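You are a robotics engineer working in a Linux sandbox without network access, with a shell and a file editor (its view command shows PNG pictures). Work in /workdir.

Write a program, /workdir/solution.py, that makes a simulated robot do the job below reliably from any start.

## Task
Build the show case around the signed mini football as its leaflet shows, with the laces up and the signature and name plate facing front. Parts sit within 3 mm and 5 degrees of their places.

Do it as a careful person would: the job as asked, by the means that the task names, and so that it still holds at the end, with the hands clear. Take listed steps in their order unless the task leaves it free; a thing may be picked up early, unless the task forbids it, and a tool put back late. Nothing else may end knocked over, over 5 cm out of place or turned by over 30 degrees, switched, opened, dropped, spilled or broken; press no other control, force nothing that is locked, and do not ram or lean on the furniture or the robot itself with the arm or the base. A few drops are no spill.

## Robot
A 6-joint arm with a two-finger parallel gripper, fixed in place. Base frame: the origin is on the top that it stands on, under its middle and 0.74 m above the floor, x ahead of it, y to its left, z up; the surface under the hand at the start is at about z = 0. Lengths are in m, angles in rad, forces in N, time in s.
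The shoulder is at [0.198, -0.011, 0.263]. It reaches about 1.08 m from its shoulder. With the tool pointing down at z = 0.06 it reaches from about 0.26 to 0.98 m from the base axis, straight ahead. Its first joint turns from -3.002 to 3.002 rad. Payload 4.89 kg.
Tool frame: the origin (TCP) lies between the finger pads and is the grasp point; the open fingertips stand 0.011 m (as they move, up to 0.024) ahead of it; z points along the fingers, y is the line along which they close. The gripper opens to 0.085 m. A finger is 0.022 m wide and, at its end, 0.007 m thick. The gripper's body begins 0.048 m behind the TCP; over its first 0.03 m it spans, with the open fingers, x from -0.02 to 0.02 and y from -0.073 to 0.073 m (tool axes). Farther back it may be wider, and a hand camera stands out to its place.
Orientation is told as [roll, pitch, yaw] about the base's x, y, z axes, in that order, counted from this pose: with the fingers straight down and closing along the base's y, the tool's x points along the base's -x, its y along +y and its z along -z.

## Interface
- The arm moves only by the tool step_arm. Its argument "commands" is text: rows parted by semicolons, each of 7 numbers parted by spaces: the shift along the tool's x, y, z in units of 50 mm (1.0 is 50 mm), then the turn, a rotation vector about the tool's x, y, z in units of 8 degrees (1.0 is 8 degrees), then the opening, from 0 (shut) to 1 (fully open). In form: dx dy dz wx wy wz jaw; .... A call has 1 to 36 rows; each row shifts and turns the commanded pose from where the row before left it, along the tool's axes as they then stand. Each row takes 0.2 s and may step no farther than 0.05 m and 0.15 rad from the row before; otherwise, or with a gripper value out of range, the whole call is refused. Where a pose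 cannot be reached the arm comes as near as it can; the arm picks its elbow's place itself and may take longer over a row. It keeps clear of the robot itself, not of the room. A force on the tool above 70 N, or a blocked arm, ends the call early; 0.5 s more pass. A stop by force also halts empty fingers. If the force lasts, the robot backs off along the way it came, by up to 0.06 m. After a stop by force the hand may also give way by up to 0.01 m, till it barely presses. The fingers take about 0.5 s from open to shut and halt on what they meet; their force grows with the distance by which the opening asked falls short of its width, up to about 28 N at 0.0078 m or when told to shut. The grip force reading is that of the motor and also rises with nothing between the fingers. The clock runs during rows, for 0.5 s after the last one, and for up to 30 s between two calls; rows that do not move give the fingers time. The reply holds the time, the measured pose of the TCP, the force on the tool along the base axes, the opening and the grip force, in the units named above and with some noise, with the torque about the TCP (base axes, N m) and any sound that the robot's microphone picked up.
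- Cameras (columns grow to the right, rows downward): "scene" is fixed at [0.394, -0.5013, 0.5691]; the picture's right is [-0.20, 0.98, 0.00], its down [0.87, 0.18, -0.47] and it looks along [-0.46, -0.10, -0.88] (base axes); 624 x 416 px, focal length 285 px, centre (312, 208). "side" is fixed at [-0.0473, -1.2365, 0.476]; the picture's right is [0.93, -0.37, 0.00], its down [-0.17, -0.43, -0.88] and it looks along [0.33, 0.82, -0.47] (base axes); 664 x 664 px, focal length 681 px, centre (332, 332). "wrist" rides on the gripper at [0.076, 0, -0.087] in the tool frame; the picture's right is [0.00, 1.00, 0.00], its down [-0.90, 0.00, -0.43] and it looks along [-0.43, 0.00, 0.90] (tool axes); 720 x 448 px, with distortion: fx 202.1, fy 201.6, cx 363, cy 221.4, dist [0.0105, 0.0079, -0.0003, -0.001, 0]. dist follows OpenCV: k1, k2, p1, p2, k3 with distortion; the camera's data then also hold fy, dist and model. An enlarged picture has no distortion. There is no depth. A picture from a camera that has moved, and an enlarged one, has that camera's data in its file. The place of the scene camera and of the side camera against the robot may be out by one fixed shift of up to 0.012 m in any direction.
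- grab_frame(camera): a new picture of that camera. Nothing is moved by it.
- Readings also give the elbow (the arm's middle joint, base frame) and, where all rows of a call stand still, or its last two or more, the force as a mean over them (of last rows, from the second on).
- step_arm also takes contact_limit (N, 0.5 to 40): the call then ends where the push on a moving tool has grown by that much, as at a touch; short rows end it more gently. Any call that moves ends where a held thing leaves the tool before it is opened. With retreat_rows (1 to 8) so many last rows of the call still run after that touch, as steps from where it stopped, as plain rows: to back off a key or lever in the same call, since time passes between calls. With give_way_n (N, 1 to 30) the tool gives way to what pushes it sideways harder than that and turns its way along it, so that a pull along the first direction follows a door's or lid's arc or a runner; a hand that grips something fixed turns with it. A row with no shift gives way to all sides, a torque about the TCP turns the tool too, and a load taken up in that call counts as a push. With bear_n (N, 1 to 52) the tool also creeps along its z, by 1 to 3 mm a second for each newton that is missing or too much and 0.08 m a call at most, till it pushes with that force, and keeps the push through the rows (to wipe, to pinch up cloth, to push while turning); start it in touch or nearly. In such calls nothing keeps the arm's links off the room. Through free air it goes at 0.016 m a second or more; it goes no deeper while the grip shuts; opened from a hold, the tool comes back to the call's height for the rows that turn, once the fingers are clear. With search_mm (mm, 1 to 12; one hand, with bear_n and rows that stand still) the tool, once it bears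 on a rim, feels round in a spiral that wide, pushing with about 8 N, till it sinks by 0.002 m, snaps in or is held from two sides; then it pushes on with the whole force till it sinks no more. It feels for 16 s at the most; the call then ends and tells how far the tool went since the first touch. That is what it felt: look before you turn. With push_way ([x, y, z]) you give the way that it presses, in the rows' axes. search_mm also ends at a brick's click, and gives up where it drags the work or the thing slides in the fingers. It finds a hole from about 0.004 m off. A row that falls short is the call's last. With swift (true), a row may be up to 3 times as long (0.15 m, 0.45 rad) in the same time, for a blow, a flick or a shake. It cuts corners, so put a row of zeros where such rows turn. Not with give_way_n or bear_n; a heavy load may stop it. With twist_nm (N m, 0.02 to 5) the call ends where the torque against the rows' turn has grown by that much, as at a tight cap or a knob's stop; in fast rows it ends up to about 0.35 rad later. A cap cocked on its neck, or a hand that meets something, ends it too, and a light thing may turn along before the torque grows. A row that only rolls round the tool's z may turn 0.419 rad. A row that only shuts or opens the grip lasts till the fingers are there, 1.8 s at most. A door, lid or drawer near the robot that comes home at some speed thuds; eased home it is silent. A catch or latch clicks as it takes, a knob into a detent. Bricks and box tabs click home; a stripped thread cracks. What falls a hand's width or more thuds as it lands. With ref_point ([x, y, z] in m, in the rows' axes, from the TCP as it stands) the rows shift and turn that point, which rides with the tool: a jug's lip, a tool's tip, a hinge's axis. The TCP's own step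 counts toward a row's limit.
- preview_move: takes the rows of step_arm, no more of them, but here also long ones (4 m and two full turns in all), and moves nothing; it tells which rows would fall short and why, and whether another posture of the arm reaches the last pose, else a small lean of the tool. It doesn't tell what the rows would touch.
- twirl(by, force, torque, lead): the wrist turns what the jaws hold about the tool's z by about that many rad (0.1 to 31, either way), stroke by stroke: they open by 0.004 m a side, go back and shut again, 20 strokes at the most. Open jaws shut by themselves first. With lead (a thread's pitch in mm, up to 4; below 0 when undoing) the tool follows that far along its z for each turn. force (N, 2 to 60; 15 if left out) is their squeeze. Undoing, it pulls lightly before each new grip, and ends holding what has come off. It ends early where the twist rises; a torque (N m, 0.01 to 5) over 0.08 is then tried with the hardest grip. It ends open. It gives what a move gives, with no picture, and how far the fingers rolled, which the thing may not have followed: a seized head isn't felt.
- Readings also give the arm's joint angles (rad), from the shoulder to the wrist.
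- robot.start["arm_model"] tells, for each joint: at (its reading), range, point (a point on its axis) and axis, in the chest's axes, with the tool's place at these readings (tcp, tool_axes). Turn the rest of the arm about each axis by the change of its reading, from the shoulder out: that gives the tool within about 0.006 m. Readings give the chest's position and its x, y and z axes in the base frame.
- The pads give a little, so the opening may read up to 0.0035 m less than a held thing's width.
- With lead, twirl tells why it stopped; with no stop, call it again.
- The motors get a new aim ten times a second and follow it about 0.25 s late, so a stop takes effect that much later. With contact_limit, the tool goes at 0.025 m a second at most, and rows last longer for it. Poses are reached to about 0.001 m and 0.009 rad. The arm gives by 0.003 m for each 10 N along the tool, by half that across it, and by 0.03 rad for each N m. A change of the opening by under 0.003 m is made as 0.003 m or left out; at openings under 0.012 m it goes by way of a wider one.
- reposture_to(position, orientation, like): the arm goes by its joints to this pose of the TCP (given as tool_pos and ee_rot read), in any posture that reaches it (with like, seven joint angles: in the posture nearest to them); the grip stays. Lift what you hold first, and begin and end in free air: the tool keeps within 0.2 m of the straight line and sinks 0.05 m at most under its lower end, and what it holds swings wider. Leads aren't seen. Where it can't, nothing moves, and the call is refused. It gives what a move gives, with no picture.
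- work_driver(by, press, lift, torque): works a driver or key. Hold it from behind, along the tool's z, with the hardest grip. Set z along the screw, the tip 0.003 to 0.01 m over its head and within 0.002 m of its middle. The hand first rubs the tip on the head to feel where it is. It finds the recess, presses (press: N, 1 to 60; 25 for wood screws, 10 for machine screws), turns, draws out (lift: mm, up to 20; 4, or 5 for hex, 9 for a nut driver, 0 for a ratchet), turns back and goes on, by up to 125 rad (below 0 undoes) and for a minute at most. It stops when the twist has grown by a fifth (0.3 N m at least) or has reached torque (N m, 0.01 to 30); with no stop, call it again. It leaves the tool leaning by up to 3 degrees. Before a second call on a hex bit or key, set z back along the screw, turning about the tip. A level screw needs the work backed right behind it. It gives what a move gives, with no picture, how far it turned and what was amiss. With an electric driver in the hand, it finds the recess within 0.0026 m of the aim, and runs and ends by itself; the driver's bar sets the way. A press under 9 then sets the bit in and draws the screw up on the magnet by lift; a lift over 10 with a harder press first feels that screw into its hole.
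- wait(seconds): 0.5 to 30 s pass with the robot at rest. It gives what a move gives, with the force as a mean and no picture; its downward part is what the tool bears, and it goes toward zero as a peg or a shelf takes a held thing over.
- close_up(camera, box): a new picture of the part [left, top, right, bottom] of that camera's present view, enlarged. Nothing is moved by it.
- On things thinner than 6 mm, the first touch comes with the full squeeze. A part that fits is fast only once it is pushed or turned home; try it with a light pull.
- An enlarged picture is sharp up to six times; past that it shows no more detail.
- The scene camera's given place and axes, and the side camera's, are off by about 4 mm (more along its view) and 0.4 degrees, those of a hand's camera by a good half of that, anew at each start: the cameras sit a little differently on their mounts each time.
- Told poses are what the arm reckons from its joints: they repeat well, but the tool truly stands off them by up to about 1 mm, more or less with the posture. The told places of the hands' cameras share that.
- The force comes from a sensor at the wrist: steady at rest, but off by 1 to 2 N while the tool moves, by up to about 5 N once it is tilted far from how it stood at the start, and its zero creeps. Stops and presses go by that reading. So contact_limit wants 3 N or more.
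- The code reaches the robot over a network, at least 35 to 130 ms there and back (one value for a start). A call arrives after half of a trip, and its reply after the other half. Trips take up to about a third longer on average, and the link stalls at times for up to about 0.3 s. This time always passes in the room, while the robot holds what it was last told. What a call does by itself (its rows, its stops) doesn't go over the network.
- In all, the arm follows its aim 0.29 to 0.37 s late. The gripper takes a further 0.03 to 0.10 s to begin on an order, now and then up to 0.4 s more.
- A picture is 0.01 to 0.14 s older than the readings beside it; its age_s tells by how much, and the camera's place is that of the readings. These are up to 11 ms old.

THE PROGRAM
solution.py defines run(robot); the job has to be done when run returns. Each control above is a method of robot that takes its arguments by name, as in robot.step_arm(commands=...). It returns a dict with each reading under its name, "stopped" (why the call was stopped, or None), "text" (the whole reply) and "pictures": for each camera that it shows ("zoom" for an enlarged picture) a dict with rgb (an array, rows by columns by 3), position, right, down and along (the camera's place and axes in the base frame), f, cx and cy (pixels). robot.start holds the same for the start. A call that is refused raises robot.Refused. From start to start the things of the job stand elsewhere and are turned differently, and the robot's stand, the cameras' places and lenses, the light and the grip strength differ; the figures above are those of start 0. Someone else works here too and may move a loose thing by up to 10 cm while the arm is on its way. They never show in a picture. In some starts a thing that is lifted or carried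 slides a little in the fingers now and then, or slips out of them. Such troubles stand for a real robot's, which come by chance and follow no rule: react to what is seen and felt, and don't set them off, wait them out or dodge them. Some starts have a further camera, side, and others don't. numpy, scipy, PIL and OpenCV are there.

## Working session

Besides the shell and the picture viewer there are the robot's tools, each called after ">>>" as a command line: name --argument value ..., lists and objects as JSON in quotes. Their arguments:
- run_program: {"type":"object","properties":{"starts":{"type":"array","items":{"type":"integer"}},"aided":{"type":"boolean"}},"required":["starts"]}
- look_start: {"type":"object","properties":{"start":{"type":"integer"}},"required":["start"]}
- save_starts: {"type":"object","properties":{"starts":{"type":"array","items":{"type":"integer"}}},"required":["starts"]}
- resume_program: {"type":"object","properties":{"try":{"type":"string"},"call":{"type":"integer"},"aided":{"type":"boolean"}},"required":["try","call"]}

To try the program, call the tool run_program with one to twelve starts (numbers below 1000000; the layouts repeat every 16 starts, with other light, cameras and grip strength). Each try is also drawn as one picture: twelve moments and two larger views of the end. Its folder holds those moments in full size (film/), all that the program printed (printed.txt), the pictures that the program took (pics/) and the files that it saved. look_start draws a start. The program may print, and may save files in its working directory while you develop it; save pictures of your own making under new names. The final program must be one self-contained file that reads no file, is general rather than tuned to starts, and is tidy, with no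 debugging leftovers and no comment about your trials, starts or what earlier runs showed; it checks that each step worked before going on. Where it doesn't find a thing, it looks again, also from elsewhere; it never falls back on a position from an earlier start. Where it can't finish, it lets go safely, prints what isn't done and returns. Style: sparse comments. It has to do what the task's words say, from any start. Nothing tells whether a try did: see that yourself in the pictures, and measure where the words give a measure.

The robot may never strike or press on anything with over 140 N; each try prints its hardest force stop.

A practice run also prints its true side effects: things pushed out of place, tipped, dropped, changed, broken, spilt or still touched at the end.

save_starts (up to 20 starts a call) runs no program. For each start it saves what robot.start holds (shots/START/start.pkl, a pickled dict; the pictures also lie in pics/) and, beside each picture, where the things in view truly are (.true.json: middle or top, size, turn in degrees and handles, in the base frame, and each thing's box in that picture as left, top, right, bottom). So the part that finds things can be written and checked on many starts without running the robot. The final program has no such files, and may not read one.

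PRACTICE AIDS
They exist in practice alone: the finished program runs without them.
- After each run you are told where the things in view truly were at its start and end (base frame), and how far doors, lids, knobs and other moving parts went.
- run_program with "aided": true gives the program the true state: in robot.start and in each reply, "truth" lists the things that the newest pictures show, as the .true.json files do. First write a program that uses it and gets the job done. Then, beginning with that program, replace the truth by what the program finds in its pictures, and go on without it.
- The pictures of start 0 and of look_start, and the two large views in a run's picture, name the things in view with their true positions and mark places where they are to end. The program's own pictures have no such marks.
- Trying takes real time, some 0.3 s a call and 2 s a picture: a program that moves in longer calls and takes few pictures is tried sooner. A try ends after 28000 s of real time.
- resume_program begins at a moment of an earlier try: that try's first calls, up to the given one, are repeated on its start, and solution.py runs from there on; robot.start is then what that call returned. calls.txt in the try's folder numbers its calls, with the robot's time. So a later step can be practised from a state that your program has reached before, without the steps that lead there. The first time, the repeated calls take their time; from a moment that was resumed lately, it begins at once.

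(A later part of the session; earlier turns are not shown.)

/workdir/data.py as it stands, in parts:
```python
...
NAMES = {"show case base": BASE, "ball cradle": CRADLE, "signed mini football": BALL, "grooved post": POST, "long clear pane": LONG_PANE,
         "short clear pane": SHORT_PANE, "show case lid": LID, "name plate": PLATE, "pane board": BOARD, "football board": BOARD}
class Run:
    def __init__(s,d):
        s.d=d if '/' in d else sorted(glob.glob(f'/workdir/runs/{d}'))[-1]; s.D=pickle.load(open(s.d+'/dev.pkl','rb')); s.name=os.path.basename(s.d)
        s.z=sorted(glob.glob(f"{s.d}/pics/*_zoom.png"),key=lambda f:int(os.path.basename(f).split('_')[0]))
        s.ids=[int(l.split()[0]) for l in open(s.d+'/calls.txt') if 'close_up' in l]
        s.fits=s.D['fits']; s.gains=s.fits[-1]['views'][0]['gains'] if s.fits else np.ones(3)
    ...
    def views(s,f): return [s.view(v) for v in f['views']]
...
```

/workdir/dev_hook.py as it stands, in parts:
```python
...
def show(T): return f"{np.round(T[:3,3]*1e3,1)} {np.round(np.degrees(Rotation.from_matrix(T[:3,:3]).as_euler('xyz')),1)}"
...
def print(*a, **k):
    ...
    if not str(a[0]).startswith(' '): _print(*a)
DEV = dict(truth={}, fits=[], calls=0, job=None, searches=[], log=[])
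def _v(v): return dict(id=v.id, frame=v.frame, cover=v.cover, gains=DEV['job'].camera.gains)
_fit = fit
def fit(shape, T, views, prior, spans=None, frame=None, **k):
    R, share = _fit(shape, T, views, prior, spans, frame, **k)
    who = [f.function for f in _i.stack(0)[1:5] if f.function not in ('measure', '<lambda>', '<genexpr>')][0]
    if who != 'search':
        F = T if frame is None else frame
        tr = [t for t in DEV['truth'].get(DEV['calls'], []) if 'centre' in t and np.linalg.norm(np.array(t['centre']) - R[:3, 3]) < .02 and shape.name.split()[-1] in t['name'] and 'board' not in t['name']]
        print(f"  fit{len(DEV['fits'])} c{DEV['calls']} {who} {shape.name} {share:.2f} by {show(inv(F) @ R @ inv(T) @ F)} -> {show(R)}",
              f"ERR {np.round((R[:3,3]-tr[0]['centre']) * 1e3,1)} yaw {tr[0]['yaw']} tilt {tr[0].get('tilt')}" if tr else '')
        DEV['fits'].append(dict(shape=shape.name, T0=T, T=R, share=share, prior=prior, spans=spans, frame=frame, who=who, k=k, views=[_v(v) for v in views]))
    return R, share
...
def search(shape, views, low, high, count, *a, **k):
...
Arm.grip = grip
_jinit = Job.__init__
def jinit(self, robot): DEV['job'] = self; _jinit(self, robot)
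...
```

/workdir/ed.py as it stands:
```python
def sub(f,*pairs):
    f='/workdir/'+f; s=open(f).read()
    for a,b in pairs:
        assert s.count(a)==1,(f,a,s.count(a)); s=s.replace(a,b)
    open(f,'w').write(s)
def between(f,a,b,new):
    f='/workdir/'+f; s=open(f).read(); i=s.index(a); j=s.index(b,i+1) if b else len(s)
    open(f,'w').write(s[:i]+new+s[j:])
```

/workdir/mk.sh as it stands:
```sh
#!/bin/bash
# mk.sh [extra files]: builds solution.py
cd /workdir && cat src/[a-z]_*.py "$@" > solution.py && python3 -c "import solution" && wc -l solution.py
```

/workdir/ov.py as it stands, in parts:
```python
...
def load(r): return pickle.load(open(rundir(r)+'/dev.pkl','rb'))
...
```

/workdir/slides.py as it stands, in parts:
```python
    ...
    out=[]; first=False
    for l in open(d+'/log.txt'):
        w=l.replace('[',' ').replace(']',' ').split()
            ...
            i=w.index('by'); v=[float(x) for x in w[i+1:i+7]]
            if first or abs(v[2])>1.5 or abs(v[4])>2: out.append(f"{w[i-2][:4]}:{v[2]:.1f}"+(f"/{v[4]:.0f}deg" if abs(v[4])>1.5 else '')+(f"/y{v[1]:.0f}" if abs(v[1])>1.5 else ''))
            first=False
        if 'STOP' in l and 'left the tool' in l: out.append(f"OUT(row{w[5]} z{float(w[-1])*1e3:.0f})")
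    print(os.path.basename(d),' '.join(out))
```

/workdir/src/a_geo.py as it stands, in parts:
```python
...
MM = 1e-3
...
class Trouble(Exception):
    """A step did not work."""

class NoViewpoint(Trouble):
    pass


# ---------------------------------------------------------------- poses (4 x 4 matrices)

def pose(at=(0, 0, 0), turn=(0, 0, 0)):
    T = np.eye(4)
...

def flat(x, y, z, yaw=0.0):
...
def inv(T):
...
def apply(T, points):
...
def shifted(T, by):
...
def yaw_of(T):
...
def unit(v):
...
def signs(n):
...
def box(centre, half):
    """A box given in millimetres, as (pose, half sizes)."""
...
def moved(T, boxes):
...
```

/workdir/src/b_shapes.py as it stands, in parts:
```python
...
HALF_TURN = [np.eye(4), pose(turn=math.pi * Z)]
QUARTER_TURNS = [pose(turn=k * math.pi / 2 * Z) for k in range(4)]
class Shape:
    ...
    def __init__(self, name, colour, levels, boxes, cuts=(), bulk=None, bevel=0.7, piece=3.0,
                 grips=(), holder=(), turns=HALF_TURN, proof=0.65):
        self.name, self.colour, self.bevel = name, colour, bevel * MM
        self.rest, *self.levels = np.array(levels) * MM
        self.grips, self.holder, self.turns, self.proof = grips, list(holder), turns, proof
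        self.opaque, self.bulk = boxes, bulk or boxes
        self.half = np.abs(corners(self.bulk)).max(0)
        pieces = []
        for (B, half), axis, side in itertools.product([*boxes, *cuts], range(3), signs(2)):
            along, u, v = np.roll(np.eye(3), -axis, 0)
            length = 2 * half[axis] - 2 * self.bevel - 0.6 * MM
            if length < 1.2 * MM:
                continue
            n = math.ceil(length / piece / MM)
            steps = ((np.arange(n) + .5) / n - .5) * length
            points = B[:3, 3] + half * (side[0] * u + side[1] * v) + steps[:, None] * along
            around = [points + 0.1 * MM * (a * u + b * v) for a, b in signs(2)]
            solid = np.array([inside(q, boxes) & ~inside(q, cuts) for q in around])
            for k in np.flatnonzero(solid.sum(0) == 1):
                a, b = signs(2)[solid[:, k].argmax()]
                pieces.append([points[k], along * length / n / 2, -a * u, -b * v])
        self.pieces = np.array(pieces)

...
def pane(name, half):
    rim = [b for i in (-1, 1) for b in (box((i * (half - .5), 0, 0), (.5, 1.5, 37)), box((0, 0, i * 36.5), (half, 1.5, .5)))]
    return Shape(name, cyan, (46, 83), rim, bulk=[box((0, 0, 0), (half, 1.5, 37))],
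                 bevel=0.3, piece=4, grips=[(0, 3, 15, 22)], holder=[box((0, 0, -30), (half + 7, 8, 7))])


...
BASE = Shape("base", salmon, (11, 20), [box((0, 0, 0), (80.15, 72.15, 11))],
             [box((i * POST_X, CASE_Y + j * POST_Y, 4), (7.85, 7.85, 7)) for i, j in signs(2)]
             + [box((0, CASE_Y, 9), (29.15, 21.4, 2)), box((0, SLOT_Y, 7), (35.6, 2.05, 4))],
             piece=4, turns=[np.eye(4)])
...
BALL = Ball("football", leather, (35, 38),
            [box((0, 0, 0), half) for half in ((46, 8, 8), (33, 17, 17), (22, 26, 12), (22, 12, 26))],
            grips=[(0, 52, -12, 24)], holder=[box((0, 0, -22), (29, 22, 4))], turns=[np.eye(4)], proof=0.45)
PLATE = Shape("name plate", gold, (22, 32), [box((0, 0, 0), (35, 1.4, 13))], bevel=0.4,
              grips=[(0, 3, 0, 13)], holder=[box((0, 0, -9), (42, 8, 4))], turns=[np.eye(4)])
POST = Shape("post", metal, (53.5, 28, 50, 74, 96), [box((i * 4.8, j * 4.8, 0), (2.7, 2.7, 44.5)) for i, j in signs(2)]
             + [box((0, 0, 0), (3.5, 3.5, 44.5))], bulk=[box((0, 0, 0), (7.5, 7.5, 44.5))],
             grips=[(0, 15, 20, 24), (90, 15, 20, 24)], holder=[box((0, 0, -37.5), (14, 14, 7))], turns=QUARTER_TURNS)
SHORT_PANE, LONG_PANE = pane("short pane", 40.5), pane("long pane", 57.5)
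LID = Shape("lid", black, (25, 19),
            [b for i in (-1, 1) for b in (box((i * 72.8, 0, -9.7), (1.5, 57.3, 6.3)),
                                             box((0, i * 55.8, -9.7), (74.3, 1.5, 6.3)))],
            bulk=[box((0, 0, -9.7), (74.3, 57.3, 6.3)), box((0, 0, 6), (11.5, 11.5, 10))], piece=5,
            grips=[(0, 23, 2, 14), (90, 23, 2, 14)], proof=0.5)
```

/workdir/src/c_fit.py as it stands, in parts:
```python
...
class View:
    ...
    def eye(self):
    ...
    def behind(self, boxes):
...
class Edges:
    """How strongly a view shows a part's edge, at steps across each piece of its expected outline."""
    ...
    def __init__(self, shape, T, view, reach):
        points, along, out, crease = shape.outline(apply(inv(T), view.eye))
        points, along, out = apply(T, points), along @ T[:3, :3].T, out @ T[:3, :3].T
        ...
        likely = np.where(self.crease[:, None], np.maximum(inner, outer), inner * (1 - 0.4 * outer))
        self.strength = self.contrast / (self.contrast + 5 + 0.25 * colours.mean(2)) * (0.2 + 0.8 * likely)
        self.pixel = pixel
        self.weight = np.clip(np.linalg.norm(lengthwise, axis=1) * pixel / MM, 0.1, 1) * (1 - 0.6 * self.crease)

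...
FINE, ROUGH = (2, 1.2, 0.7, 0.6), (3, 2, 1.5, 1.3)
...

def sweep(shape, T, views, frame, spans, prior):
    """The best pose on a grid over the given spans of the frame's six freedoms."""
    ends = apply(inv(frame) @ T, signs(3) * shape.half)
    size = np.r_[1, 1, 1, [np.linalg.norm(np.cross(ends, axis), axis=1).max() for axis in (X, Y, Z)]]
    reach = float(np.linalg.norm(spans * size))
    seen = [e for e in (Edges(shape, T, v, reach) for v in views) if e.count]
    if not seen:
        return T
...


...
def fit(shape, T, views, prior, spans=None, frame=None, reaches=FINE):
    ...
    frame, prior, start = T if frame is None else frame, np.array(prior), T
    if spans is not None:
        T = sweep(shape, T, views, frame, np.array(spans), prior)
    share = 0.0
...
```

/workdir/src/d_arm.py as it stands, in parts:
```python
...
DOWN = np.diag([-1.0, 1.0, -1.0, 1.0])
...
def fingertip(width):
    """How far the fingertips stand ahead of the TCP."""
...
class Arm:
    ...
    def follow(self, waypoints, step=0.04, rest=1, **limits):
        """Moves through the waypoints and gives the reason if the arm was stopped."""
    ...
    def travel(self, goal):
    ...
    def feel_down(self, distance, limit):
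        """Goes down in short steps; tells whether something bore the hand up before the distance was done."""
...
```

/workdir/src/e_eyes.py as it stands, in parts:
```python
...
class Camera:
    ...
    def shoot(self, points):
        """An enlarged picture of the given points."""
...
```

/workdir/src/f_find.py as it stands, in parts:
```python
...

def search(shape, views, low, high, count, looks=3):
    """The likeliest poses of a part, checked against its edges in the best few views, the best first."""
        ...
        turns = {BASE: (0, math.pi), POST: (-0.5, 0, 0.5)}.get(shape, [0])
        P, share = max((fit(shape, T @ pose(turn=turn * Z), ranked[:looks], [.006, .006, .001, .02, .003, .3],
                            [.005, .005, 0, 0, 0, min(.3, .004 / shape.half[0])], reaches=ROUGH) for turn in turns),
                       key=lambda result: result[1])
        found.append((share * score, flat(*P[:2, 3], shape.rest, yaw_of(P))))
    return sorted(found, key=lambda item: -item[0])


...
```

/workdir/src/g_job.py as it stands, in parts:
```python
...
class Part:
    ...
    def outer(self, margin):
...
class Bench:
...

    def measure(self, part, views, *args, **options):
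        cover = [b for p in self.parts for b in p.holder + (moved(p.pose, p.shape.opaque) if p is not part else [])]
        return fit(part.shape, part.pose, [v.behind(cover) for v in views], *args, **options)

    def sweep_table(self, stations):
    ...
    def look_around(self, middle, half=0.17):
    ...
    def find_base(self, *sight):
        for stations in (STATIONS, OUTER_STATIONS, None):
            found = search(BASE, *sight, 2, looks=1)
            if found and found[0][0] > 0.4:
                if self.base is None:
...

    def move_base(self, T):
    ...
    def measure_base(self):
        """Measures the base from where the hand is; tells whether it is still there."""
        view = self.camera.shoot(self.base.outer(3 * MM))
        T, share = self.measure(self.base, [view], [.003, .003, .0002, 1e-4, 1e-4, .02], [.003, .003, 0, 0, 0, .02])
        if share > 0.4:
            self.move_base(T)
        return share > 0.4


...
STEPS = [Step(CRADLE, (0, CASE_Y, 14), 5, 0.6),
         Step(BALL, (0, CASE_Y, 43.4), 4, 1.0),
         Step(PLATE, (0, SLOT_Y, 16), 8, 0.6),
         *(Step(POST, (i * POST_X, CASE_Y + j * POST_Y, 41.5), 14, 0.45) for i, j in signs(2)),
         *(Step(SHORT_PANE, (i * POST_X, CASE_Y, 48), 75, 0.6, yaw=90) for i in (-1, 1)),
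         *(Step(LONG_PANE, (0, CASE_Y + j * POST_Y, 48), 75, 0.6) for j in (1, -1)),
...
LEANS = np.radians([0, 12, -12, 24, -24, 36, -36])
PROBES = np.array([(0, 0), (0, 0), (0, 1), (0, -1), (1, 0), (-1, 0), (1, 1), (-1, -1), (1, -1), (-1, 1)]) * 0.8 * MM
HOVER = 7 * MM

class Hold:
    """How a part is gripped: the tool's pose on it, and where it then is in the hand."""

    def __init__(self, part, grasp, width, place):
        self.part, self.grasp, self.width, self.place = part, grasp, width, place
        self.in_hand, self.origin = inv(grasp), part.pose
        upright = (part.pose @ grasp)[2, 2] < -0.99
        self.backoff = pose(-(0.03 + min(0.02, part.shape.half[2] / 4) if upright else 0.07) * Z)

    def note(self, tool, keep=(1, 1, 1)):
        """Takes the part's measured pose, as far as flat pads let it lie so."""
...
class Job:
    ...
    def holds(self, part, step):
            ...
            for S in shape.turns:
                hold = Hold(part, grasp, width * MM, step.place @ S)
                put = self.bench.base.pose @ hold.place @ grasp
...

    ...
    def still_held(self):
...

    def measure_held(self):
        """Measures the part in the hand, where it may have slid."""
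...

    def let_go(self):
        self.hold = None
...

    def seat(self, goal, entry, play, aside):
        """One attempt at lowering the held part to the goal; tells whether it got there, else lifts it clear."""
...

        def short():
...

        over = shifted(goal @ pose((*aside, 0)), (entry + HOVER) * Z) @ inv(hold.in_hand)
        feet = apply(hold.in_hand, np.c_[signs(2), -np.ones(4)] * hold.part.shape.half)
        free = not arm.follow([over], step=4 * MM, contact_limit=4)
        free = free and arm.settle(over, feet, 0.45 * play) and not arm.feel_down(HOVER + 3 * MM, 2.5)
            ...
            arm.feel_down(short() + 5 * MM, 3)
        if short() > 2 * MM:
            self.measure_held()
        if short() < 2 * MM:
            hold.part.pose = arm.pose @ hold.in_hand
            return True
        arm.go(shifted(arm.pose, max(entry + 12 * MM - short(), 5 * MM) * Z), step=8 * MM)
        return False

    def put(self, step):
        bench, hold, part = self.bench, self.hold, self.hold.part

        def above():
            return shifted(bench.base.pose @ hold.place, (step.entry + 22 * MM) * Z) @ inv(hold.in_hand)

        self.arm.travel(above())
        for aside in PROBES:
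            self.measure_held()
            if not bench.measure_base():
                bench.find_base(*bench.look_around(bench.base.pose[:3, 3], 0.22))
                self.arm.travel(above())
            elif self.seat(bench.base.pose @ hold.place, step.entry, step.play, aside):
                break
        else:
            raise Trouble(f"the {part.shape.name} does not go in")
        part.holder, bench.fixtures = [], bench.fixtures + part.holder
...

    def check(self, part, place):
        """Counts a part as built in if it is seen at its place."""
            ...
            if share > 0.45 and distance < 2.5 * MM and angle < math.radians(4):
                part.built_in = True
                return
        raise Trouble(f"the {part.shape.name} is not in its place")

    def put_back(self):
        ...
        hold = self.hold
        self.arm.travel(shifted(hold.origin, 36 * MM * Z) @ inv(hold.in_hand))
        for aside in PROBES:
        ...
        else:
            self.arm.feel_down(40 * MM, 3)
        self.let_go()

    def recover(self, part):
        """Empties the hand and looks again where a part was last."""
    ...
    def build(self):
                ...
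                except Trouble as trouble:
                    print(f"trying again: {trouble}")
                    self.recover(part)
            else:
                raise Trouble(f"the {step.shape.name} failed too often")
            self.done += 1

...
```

```bash
cd /workdir; python3 - <<'E'
from ed import *
sub('src/c_fit.py',
 ('''def sweep(shape, T, views, frame, spans, prior):
    """The best pose on a grid over the given spans of the frame's six freedoms."""
    ends = apply(inv(frame) @ T, signs(3) * shape.half)''',
  '''def looks_at(shape, views, offset=np.eye(4)):
    """What a fit goes by: shapes, each with its offset from the fitted pose and a view of it."""
    return [(shape, offset, view) for view in views]


def sighted(looks, T, reach):
    return [e for e in (Edges(shape, T @ offset, view, reach) for shape, offset, view in looks) if e.count]


def sweep(looks, T, frame, spans, prior):
    """The best pose on a grid over the given spans of the frame's six freedoms."""
    ends = apply(inv(frame) @ T, signs(3) * looks[0][0].half)'''),
 ('''    seen = [e for e in (Edges(shape, T, v, reach) for v in views) if e.count]
    if not seen:''','''    seen = sighted(looks, T, reach)
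    if not seen:'''),
 ("def fit(shape, T, views, prior,","def fit(looks, T, prior,"),
 ("""    if spans is not None:
        T = sweep(shape, T, views, frame,""","""    if spans is not None and looks:
        T = sweep(looks, T, frame,"""),
 ("        seen = [e for e in (Edges(shape, T, v, reach) for v in views) if e.count]\n","        seen = sighted(looks, T, reach)\n"),
 ("""        self.strength = self.contrast / (self.contrast + 5 + 0.25 * colours.mean(2)) * (0.2 + 0.8 * likely)
""","""        trust = 0.7 + 0.2 * likely if shape.shiny else 0.2 + 0.8 * likely
        self.strength = trust * self.contrast / (self.contrast + 5 + 0.25 * colours.mean(2))
"""),
)
sub('src/f_find.py',
 ("""        P, share = max((fit(shape, T @ pose(turn=turn * Z), ranked[:looks], [.006, .006, .001, .02, .003, .3],
                            [.005, .005, 0, 0, 0, min(.3, .004 / shape.half[0])], reaches=ROUGH) for turn in turns),
                       key=lambda result: result[1])
""","""        P, share = best_of(fit(looks_at(shape, ranked[:best]), T @ pose(turn=turn * Z), [.006, .006, .001, .02, .003, .3],
                               [.005, .005, 0, 0, 0, min(.3, .004 / shape.half[0])], reaches=ROUGH) for turn in turns)
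"""),("count, looks=3):","count, best=3):"))
open('src/c_fit.py','a').write('''

def best_of(fits):
    return max(fits, key=lambda result: result[1])
''')
sub('src/b_shapes.py',
 ("turns=HALF_TURN, proof=0.65):","turns=HALF_TURN, proof=0.65, shiny=False):"),
 ("self.name, self.colour, self.bevel = name, colour, bevel * MM","self.name, self.colour, self.shiny, self.bevel = name, colour, shiny, bevel * MM"),
 ("grips=[(0, 15, 20, 24), (90, 15, 20, 24)], holder=[box((0, 0, -37.5), (14, 14, 7))], turns=QUARTER_TURNS)",
  "grips=[(0, 15, 12.5, 32), (90, 15, 12.5, 32)], holder=[box((0, 0, -37.5), (14, 14, 7))],\n             turns=QUARTER_TURNS, shiny=True)"),
 ("grips=[(0, 3, 15, 22)]","grips=[(0, 3, 7, 30)]"),
 ("grips=[(0, 3, 0, 13)]","grips=[(0, 3, -2.5, 15.5)]"),
 ("grips=[(0, 23, 2, 14), (90, 23, 2, 14)]","grips=[(0, 23, -1, 17), (90, 23, -1, 17)]"),
)
sub('src/g_job.py',
 ("search(BASE, *sight, 2, looks=1)","search(BASE, *sight, 2, best=1)"),
 ("found[0][0] > 0.4:","found[0][0] > 0.2:"),
 ('''    def measure(self, part, views, *args, **options):
        cover = [b for p in self.parts for b in p.holder + (moved(p.pose, p.shape.opaque) if p is not part else [])]
        return fit(part.shape, part.pose, [v.behind(cover) for v in views], *args, **options)
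''','''    def looks_at(self, part, views, offset=np.eye(4)):
        cover = [b for p in self.parts for b in p.holder + (moved(p.pose, p.shape.opaque) if p is not part else [])]
        return looks_at(part.shape, [view.behind(cover) for view in views], offset)

    def measure(self, part, views, *args, **options):
        return fit(self.looks_at(part, views), part.pose, *args, **options)
'''),
 ('''        """Measures the base from where the hand is; tells whether it is still there."""
        view = self.camera.shoot(self.base.outer(3 * MM))
        T, share = self.measure(self.base, [view], [.003, .003, .0002, 1e-4, 1e-4, .02], [.003, .003, 0, 0, 0, .02])
        if share > 0.4:
            self.move_base(T)
        return share > 0.4
''','''        """Measures the base and the posts in it from where the hand is; tells whether they are still there."""
        members = [p for p in self.parts if p.built_in and p.shape in (BASE, POST)]
        view = self.camera.shoot(np.vstack([p.outer(3 * MM) for p in members]))
        looks = [look for p in members for look in self.looks_at(p, [view], inv(self.base.pose) @ p.pose)]
        T, share = fit(looks, self.base.pose, [.003, .003, .0002, 1e-4, 1e-4, .02], [.003, .003, 0, 0, 0, .02])
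        if share > 0.35:
            self.move_base(T)
        return share > 0.35
'''),
 ("self.part, self.grasp, self.width, self.place = part, grasp, width, place","self.part, self.grasp, self.width, self.bite, self.place = part, grasp, width, bite, place"),
 ("def __init__(self, part, grasp, width, place):","def __init__(self, part, grasp, width, bite, place):"),
 ("Hold(part, grasp, width * MM, step.place @ S)","Hold(part, grasp, width * MM, bite * MM, step.place @ S)"),
 ("pose(-(0.03 + min(0.02, part.shape.half[2] / 4) if upright else 0.07) * Z)","pose(-(bite + 0.02 if upright else 0.07) * Z)"),
 ("PROBES = np.array([(0, 0), (0, 0), (0, 1), (0, -1), (1, 0), (-1, 0), (1, 1), (-1, -1), (1, -1), (-1, 1)]) * 0.8 * MM\nHOVER = 7 * MM",
  "PROBES = np.array([(0, 0), (0, 0), (1, 0), (-1, 0), (0, 1), (0, -1), (2, 0), (-2, 0), (3, 0), (-3, 0)]) * 0.8 * MM\nHOVER, MEASURING_HEIGHT = 7 * MM, 40 * MM"),
 ("""        over = shifted(goal @ pose((*aside, 0)), (entry + HOVER) * Z) @ inv(hold.in_hand)
""","""        across = unit(arm.pose[:3, 1] * (1, 1, 0))
        over = shifted(goal @ inv(hold.in_hand), aside[0] * np.cross(across, Z) + aside[1] * across + (entry + HOVER) * Z)
"""),
 ("""        free = not arm.follow([over], step=4 * MM, contact_limit=4)""","""        free = not arm.follow([over], step=5 * MM, contact_limit=4)"""),
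 ("""        if short() > 2 * MM:
            self.measure_held()
""","""        if short() > 2 * MM:
            self.measure_held(turn=0)
"""),
 ("max(entry + 12 * MM - short(), 5 * MM) * Z), step=8 * MM)","max(entry + MEASURING_HEIGHT - short(), 0) * Z), step=8 * MM)"),
 ("hold.origin, 36 * MM * Z)","hold.origin, (14 * MM + MEASURING_HEIGHT) * Z)"),
 ("self.arm.feel_down(40 * MM, 3)","self.arm.feel_down(20 * MM + MEASURING_HEIGHT, 3)"),
 ("""                part.built_in = True
                return
""","""                part.pose, part.built_in = shifted(part.pose, (T - part.pose)[:3, 3] * (.5, .5, 0)), True
                return
"""),
)
between('src/g_job.py','    def measure_held','    def let_go','''    def measure_held(self, turn=0.06):
        """Measures the part in the hand, where it may have slid down and turned between the pads."""
        arm, hold, part = self.arm, self.hold, self.hold.part
        held = arm.pose @ hold.in_hand
        starts = [shifted(held, -slide * Z) for slide in np.arange(0, hold.bite, 6 * MM)]
        view = self.camera.shoot(np.vstack([apply(T, signs(3) * (part.shape.half + 6 * MM)) for T in starts]))
        pads = flat(*apply(arm.pose, (fingertip(arm.width) - hold.bite / 2) * Z), yaw_of(arm.pose @ DOWN))
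        loose = 0.02 if part.shape in (BALL, LID) else 0.001
        prior, spans = [.0004, .001, .004, loose, .001 + turn / 3, loose], [0, .001, .0035, 0, turn, 0]
        T, share = best_of(fit(self.bench.looks_at(part, [view]), T, prior, spans, pads) for T in starts)
        part.pose = T
        if share < 0.3 or not self.still_held():
            raise Trouble(f"the {part.shape.name} does not sit in the hand")
        hold.note(arm.pose)

''')
between('src/g_job.py','    def put(self','    def check','''    def put(self, step):
        bench, hold, part = self.bench, self.hold, self.hold.part
        self.arm.travel(shifted(bench.base.pose @ hold.place, (step.entry + MEASURING_HEIGHT) * Z) @ inv(hold.in_hand))
        for aside in PROBES:
            self.measure_held()
            if not bench.measure_base():
                raise BaseMoved("the base is not where it was")
            if self.seat(bench.base.pose @ hold.place, step.entry, step.play, aside):
                break
        else:
            raise Trouble(f"the {part.shape.name} does not go in")
        part.holder, bench.fixtures = [], bench.fixtures + part.holder
        self.let_go()
        self.check(part, hold.place)

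''')
sub('src/g_job.py',("""                    self.recover(part)
""","""                    self.recover(part)
                    if isinstance(trouble, BaseMoved):
                        self.bench.find_base(*self.bench.look_around(self.bench.base.pose[:3, 3], 0.22))
"""))
sub('src/a_geo.py',("""class NoViewpoint(Trouble):
    pass
""","""class NoViewpoint(Trouble):
    pass


class BaseMoved(Trouble):
    pass
"""))
sub('dev_hook.py',
 ("def fit(shape, T, views, prior, spans=None, frame=None, **k):\n    R, share = _fit(shape, T, views, prior, spans, frame, **k)\n",
  "def fit(looks, T, prior, spans=None, frame=None, **k):\n    R, share = _fit(looks, T, prior, spans, frame, **k)\n    if not looks: return R, share\n    shape = looks[0][0]; views = [l[2] for l in looks if l[0] is shape]\n"),
 ("not in ('measure', '<lambda>', '<genexpr>')]","not in ('measure', '<lambda>', '<genexpr>', 'best_of', '<listcomp>')]"),
 ("_i.stack(0)[1:5]","_i.stack(0)[1:7]"),
 ("""        print(f"  fit{len(DEV['fits'])}""","""        if who == 'measure_held': DEV['held'].append(share)
        (DEV['lines'].append if who == 'measure_held' else print)(f"  fit{len(DEV['fits'])}"""),
 ("""{show(R)}",
              f"ERR""","""{show(R)}" + (
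              f" ERR"""),
 (""" if tr else '')
""",""" if tr else ''))
"""),
 ("searches=[], log=[])","searches=[], log=[], held=[], lines=[])"),
 ("_jinit = Job.__init__","""_mh = Job.measure_held
def measure_held(self, *a, **k):
    DEV['held'], DEV['lines'] = [], []; before = self.arm.pose @ self.hold.in_hand; part = self.hold.part
    try: _mh(self, *a, **k)
    finally:
        if DEV['held']: print(DEV['lines'][int(np.argmax(DEV['held']))], 'slid %.1f' % ((before - part.pose)[2, 3] * 1e3), np.round(DEV['held'], 2))
Job.measure_held = measure_held
_jinit = Job.__init__"""),
)
E
./mk.sh dev_hook.py
cat > t_post.py <<'E'
from data import *
# refit logged post fits with the present code
for name in ('017_start0','017_start2','017_start6'):
    r=Run(name); n=0
    for k,f in enumerate(r.fits):
        if f['shape']=='post' and f['who'] in sys.argv[1:]:
            if f['who']=='measure_held' and r.fits[k-1]['who']!='take': continue
            pr=list(f['prior'])
            if f['who']=='measure_held': pr[4]=.021
            T,s=fit(looks_at(POST,r.views(f)),f['T0'],pr,f['spans'],f['frame'],**f['k'])
            F=f['T0'] if f['frame'] is None else f['frame']
            print(name,k,f['who'],'%.2f -> %.2f'%(f['share'],s),show(inv(F)@f['T']@inv(f['T0'])@F),'|',show(inv(F)@T@inv(f['T0'])@F))
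E
python3 t_post.py measure_held take inspect
```

```text
1278 solution.py
017_start0 123 inspect 0.87 -> 1.00 [ 0.56 -0.27  0.  ] [-0.07  0.11  1.12] | [ 0.65 -0.2   0.72] [0.05 0.02 1.09]
017_start0 124 take 0.70 -> 0.98 [ 0.05 -0.26  0.11] [-0.19 -0.03 -0.31] | [ 0.07 -0.08  0.06] [ 0.07 -0.03 -0.37]
017_start0 125 measure_held 0.78 -> 0.96 [-0.05  1.24 -0.23] [-0.    3.65  0.  ] | [0.1  1.01 0.36] [-0.03  0.1   0.  ]
017_start0 227 inspect 0.85 -> 0.99 [ 0.45 -1.29  0.  ] [-0.96 -0.01  0.82] | [ 0.54 -0.82  0.88] [-0.21 -0.11  0.94]
017_start0 228 take 0.68 -> 0.98 [-0.33  0.06  0.03] [ 0.41 -0.04  0.01] | [-0.31  0.29  0.06] [ 0.79 -0.03 -0.27]
017_start0 229 measure_held 0.70 -> 0.89 [-0.05  1.01 -0.44] [-0.01  3.54  0.  ] | [-0.06  0.8   0.1 ] [-0.03  0.03  0.  ]
017_start0 345 inspect 0.25 -> 0.41 [ 6.02 -1.27 -2.38] [ 0.76 -0.66  0.19] | [ 5.96 -5.32 -4.1 ] [ 0.02 -1.43 -0.94]
017_start0 409 inspect 0.37 -> 0.41 [ 2.41  0.09 -4.07] [-0.06 -0.49 -0.06] | [ 1.47 -4.93 -1.44] [-0.3  -0.2  -0.62]
017_start0 475 inspect 0.22 -> 0.24 [-4.19  0.25 -3.31] [-0.3  -0.27  1.82] | [-4.21  0.02 -3.28] [-0.18 -0.32  3.66]
017_start2 121 inspect 0.87 -> 0.99 [-0.11 -0.21  0.  ] [-0.06 -0.12 -1.  ] | [-0.09 -0.24  0.15] [-0.09 -0.17 -0.91]
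017_start2 122 take 0.70 -> 1.00 [-0.77  0.51  0.15] [-0.09 -0.04  0.22] | [-0.75  0.53  0.14] [-0.07 -0.04  0.23]
017_start2 123 measure_held 0.72 -> 0.77 [0.21 0.11 0.02] [-0.01  0.01  0.  ] | [ 0.27  0.09 -0.07] [-0.01  0.06  0.  ]
017_start2 127 inspect 0.81 -> 0.99 [0.38 0.14 0.  ] [0.03 0.09 0.15] | [0.48 0.26 0.81] [ 0.16 -0.04 -0.22]
017_start2 128 take 0.71 -> 1.00 [-0.35  0.29  0.05] [-0.02 -0.03  0.1 ] | [-0.33  0.21  0.03] [-0.14 -0.03  0.13]
017_start2 129 measure_held 0.75 -> 0.86 [ 0.16 -0.21 -0.65] [-0.01  2.72  0.  ] | [ 0.27 -0.24 -0.18] [-0.02  0.32  0.  ]
017_start2 145 inspect 0.92 -> 0.99 [-1.1   1.61  0.  ] [0.33 0.37 0.2 ] | [-0.87  1.46  1.24] [ 0.05 -0.03 -0.31]
017_start2 146 take 0.77 -> 0.98 [-0.81  0.26  0.  ] [-0.09 -0.03 -0.2 ] | [-0.79 -0.02 -0.04] [-0.43 -0.03 -0.39]
017_start2 147 measure_held 0.97 -> 0.96 [ 0.36  0.26 -0.17] [ 0.01  0.87 -0.  ] | [ 0.4   0.27 -0.27] [ 0.01  0.89 -0.  ]
017_start2 154 inspect 0.88 -> 0.98 [ 0.29 -0.04  0.  ] [0.04 0.13 0.14] | [ 0.38 -0.02  1.38] [ 0.07 -0.02 -0.22]
017_start2 155 take 0.80 -> 1.00 [-0.97  0.27  0.16] [-0.18 -0.05 -0.07] | [-0.94  0.27  0.12] [-0.19 -0.05 -0.09]
017_start2 156 measure_held 0.78 -> 0.89 [ 0.02  0.31 -0.5 ] [ 0.01  2.05 -0.  ] | [ 0.13  0.21 -0.03] [ 0.02  0.33 -0.  ]
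017_start2 224 inspect 0.89 -> 0.98 [-0.37  0.36  0.  ] [ 0.33  0.05 -0.36] | [-0.33  0.28  1.33] [ 0.19 -0.   -0.36]
017_start2 225 take 0.81 -> 1.00 [-0.73  0.18  0.2 ] [-0.33 -0.06 -0.09] | [-0.73  0.11  0.13] [-0.44 -0.04 -0.06]
017_start2 226 measure_held 0.76 -> 0.92 [ 0.16 -0.11 -0.57] [-0.    1.81  0.  ] | [ 0.18 -0.17  0.01] [0.  0.4 0. ]
017_start2 298 inspect 0.90 -> 0.99 [-0.42 -0.33  0.  ] [-0.08  0.16 -0.02] | [-0.32 -0.25  0.77] [ 0.04  0.02 -0.37]
017_start2 299 take 0.83 -> 1.00 [-0.49  0.7   0.09] [-0.1  -0.04  0.23] | [-0.41  0.73  0.11] [-0.06 -0.05  0.22]
017_start2 300 measure_held 0.74 -> 0.92 [ 0.13 -0.02 -1.93] [ 0.01  2.93 -0.  ] | [ 0.15 -0.07 -1.12] [0.01 0.3  0.  ]
017_start6 116 inspect 0.93 -> 0.99 [0.28 0.27 0.  ] [-0.28  0.15 -1.25] | [0.24 0.62 0.52] [ 0.13  0.21 -1.87]
017_start6 117 take 0.81 -> 1.00 [ 0.21  0.33 -0.05] [ 0.34 -0.02  0.99] | [ 0.27  0.27 -0.02] [ 0.27 -0.02  1.01]
017_start6 118 measure_held 0.69 -> 0.82 [ 0.11 -0.12 -0.71] [0.   2.57 0.  ] | [ 0.15 -0.22 -0.27] [0.01 0.15 0.  ]
017_start6 128 inspect 0.92 -> 1.00 [-0.1  -0.13  0.  ] [-0.33  0.32 -0.25] | [-0.05  0.2   0.56] [ 0.09  0.22 -0.54]
017_start6 129 take 0.72 -> 1.00 [ 0.25 -0.34  0.13] [-0.03 -0.03  0.23] | [ 0.29 -0.14  0.15] [ 0.25 -0.04  0.22]
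017_start6 130 measure_held 0.67 -> 0.69 [ 0.07 -0.35 -7.39] [-0.02  1.59  0.  ] | [ 0.06 -0.36 -7.  ] [-0.02  0.71  0.  ]
017_start6 140 inspect 0.99 -> 0.99 [0.44 0.62 0.  ] [-0.12  0.3  -0.71] | [0.47 0.73 0.53] [ 0.02  0.26 -0.86]
017_start6 141 take 0.86 -> 1.00 [0.32 0.01 0.04] [ 0.01 -0.02  0.06] | [0.4  0.04 0.08] [ 0.04 -0.03  0.04]
017_start6 142 measure_held 0.64 -> 0.85 [ 0.15 -0.43 -0.72] [-0.01  1.96  0.  ] | [ 0.13 -0.41 -0.41] [-0.03  0.27  0.  ]
017_start6 164 inspect 0.98 -> 0.99 [-0.18  0.43  0.  ] [ 0.    0.17 -1.41] | [-0.16  0.49  1.01] [ 0.09  0.18 -1.41]
017_start6 165 take 0.78 -> 0.99 [ 0.54  0.07 -0.03] [-0.06 -0.01  1.04] | [ 0.54  0.11 -0.05] [-0.02 -0.02  1.1 ]
017_start6 166 measure_held 0.75 -> 0.74 [ 0.12 -0.41  0.4 ] [0.01 0.01 0.  ] | [ 0.15 -0.41  0.36] [0.   0.02 0.  ]
```

```bash
cd /workdir; ls runs/017_start1 runs/017_start1/film; ls runs/017_start1/pics | head -5; ls runs/017_start1/pics | tail -4; du -sh runs; df -h . | tail -1; python3 - <<'E'
from ed import *
sub('src/b_shapes.py',("turns=QUARTER_TURNS, shiny=True)","turns=QUARTER_TURNS, proof=0.8, shiny=True)"))
sub('dev_hook.py',("""    finally:
        DEV['mount']""","""    finally:
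        try: DEV['end'] = [t for c in ('wrist', 'scene') for t in robot.grab_frame(camera=c).get('truth', [])]
        except Exception: pass
        DEV['mount']"""))
E
cat > sm.py <<'E'
from data import *
PL={}
for s in STEPS: PL.setdefault(s.shape,[]).append(s.place)
for d in sorted(glob.glob('/workdir/runs/'+sys.argv[1]),key=lambda d:(d.split('_start')[0],int(d.split('start')[1]))):
    out=[]; 
    for l in open(d+'/log.txt'):
        w=l.replace('[',' ').replace(']',' ').split()
        if not w: continue
        if w[0].startswith('fit') and w[2]=='take': name=''.join(x[0] for x in w[3:w.index('by')-1]) if w[w.index('by')-2]=='pane' else w[w.index('by')-2][:4]
        if w[0]=='grip' and w[2]=='0.0': out.append(' '+name)
        if w[0]=='settle': out.append('.')
        if 'measure_held' in l and 'slid' in l:
            i=w.index('by'); v=[float(x) for x in w[i+1:i+7]]; sl=float(w[w.index('slid')+1])
            if abs(sl)>1.8 or abs(v[4])>1.5: out.append(f"({sl:.0f}"+(f"/{v[4]:.0f}d" if abs(v[4])>1.5 else '')+')')
        if 'STOP' in l: out.append(f"[OUT z{float(w[-1])*1e3:.0f}]" if 'left the tool' in l else '[stop]')
        if l.startswith('trying again') and 'left the tool' not in l: out.append('<'+l[14:].strip()[:40]+'>')
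        if l.startswith(('stopped','Traceback')): out.append(' !!'+l.strip()[:60])
    D=pickle.load(open(d+'/dev.pkl','rb')); E=[]
    for t in D.get('end',[]):
        if t['name'] in NAMES and not any(u['name']==t['name'] and math.dist(u['centre'],t['centre'])<.005 for u in E): E.append(t)
    res=''
    b=[t for t in E if NAMES[t['name']] is BASE]
    if b:
        B=flat(*b[0]['centre'],math.radians(b[0]['yaw'])); worst=[]
        for t in E:
            sh=NAMES[t['name']]
            if sh in PL:
                per=360/len(sh.turns) if sh not in (BALL,PLATE) else 360
                e=min((np.linalg.norm((B@P)[:3,3]-t['centre'])*1e3,abs((t['yaw']-math.degrees(yaw_of(B@P))+per/2)%per-per/2)) for P in PL[sh])
                worst.append((max(e[0]/3,e[1]/5,t.get('tilt',0)/5),sh.name,e,t.get('tilt',0)))
        w=max(worst); res=f"n={len(worst)} worst {w[1]} {w[2][0]:.1f}mm {w[2][1]:.0f}deg tilt {w[3]}"+(' FAIL' if w[0]>1 else '')
    print(os.path.basename(d),D['calls'],res,'\n   ',''.join(out))
E
./mk.sh dev_hook.py
```

```text
runs/017_start1:
calls.txt
dev.pkl
film
film.png
log.txt
pics
printed.txt
solution.py

runs/017_start1/film:
00_0s.png
01_31s.png
02_90s.png
03_116s.png
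04_151s.png
05_190s.png
06_262s.png
07_328s.png
08_405s.png
09_503s.png
10_690s.png
11_795s.png
000_scene.json
000_scene.png
000_side.json
000_side.png
000_wrist.json
730_zoom.json
730_zoom.png
731_zoom.json
731_zoom.png
830M	runs
/dev/vda        252G  2.3G   79G   3% /
1280 solution.py
```

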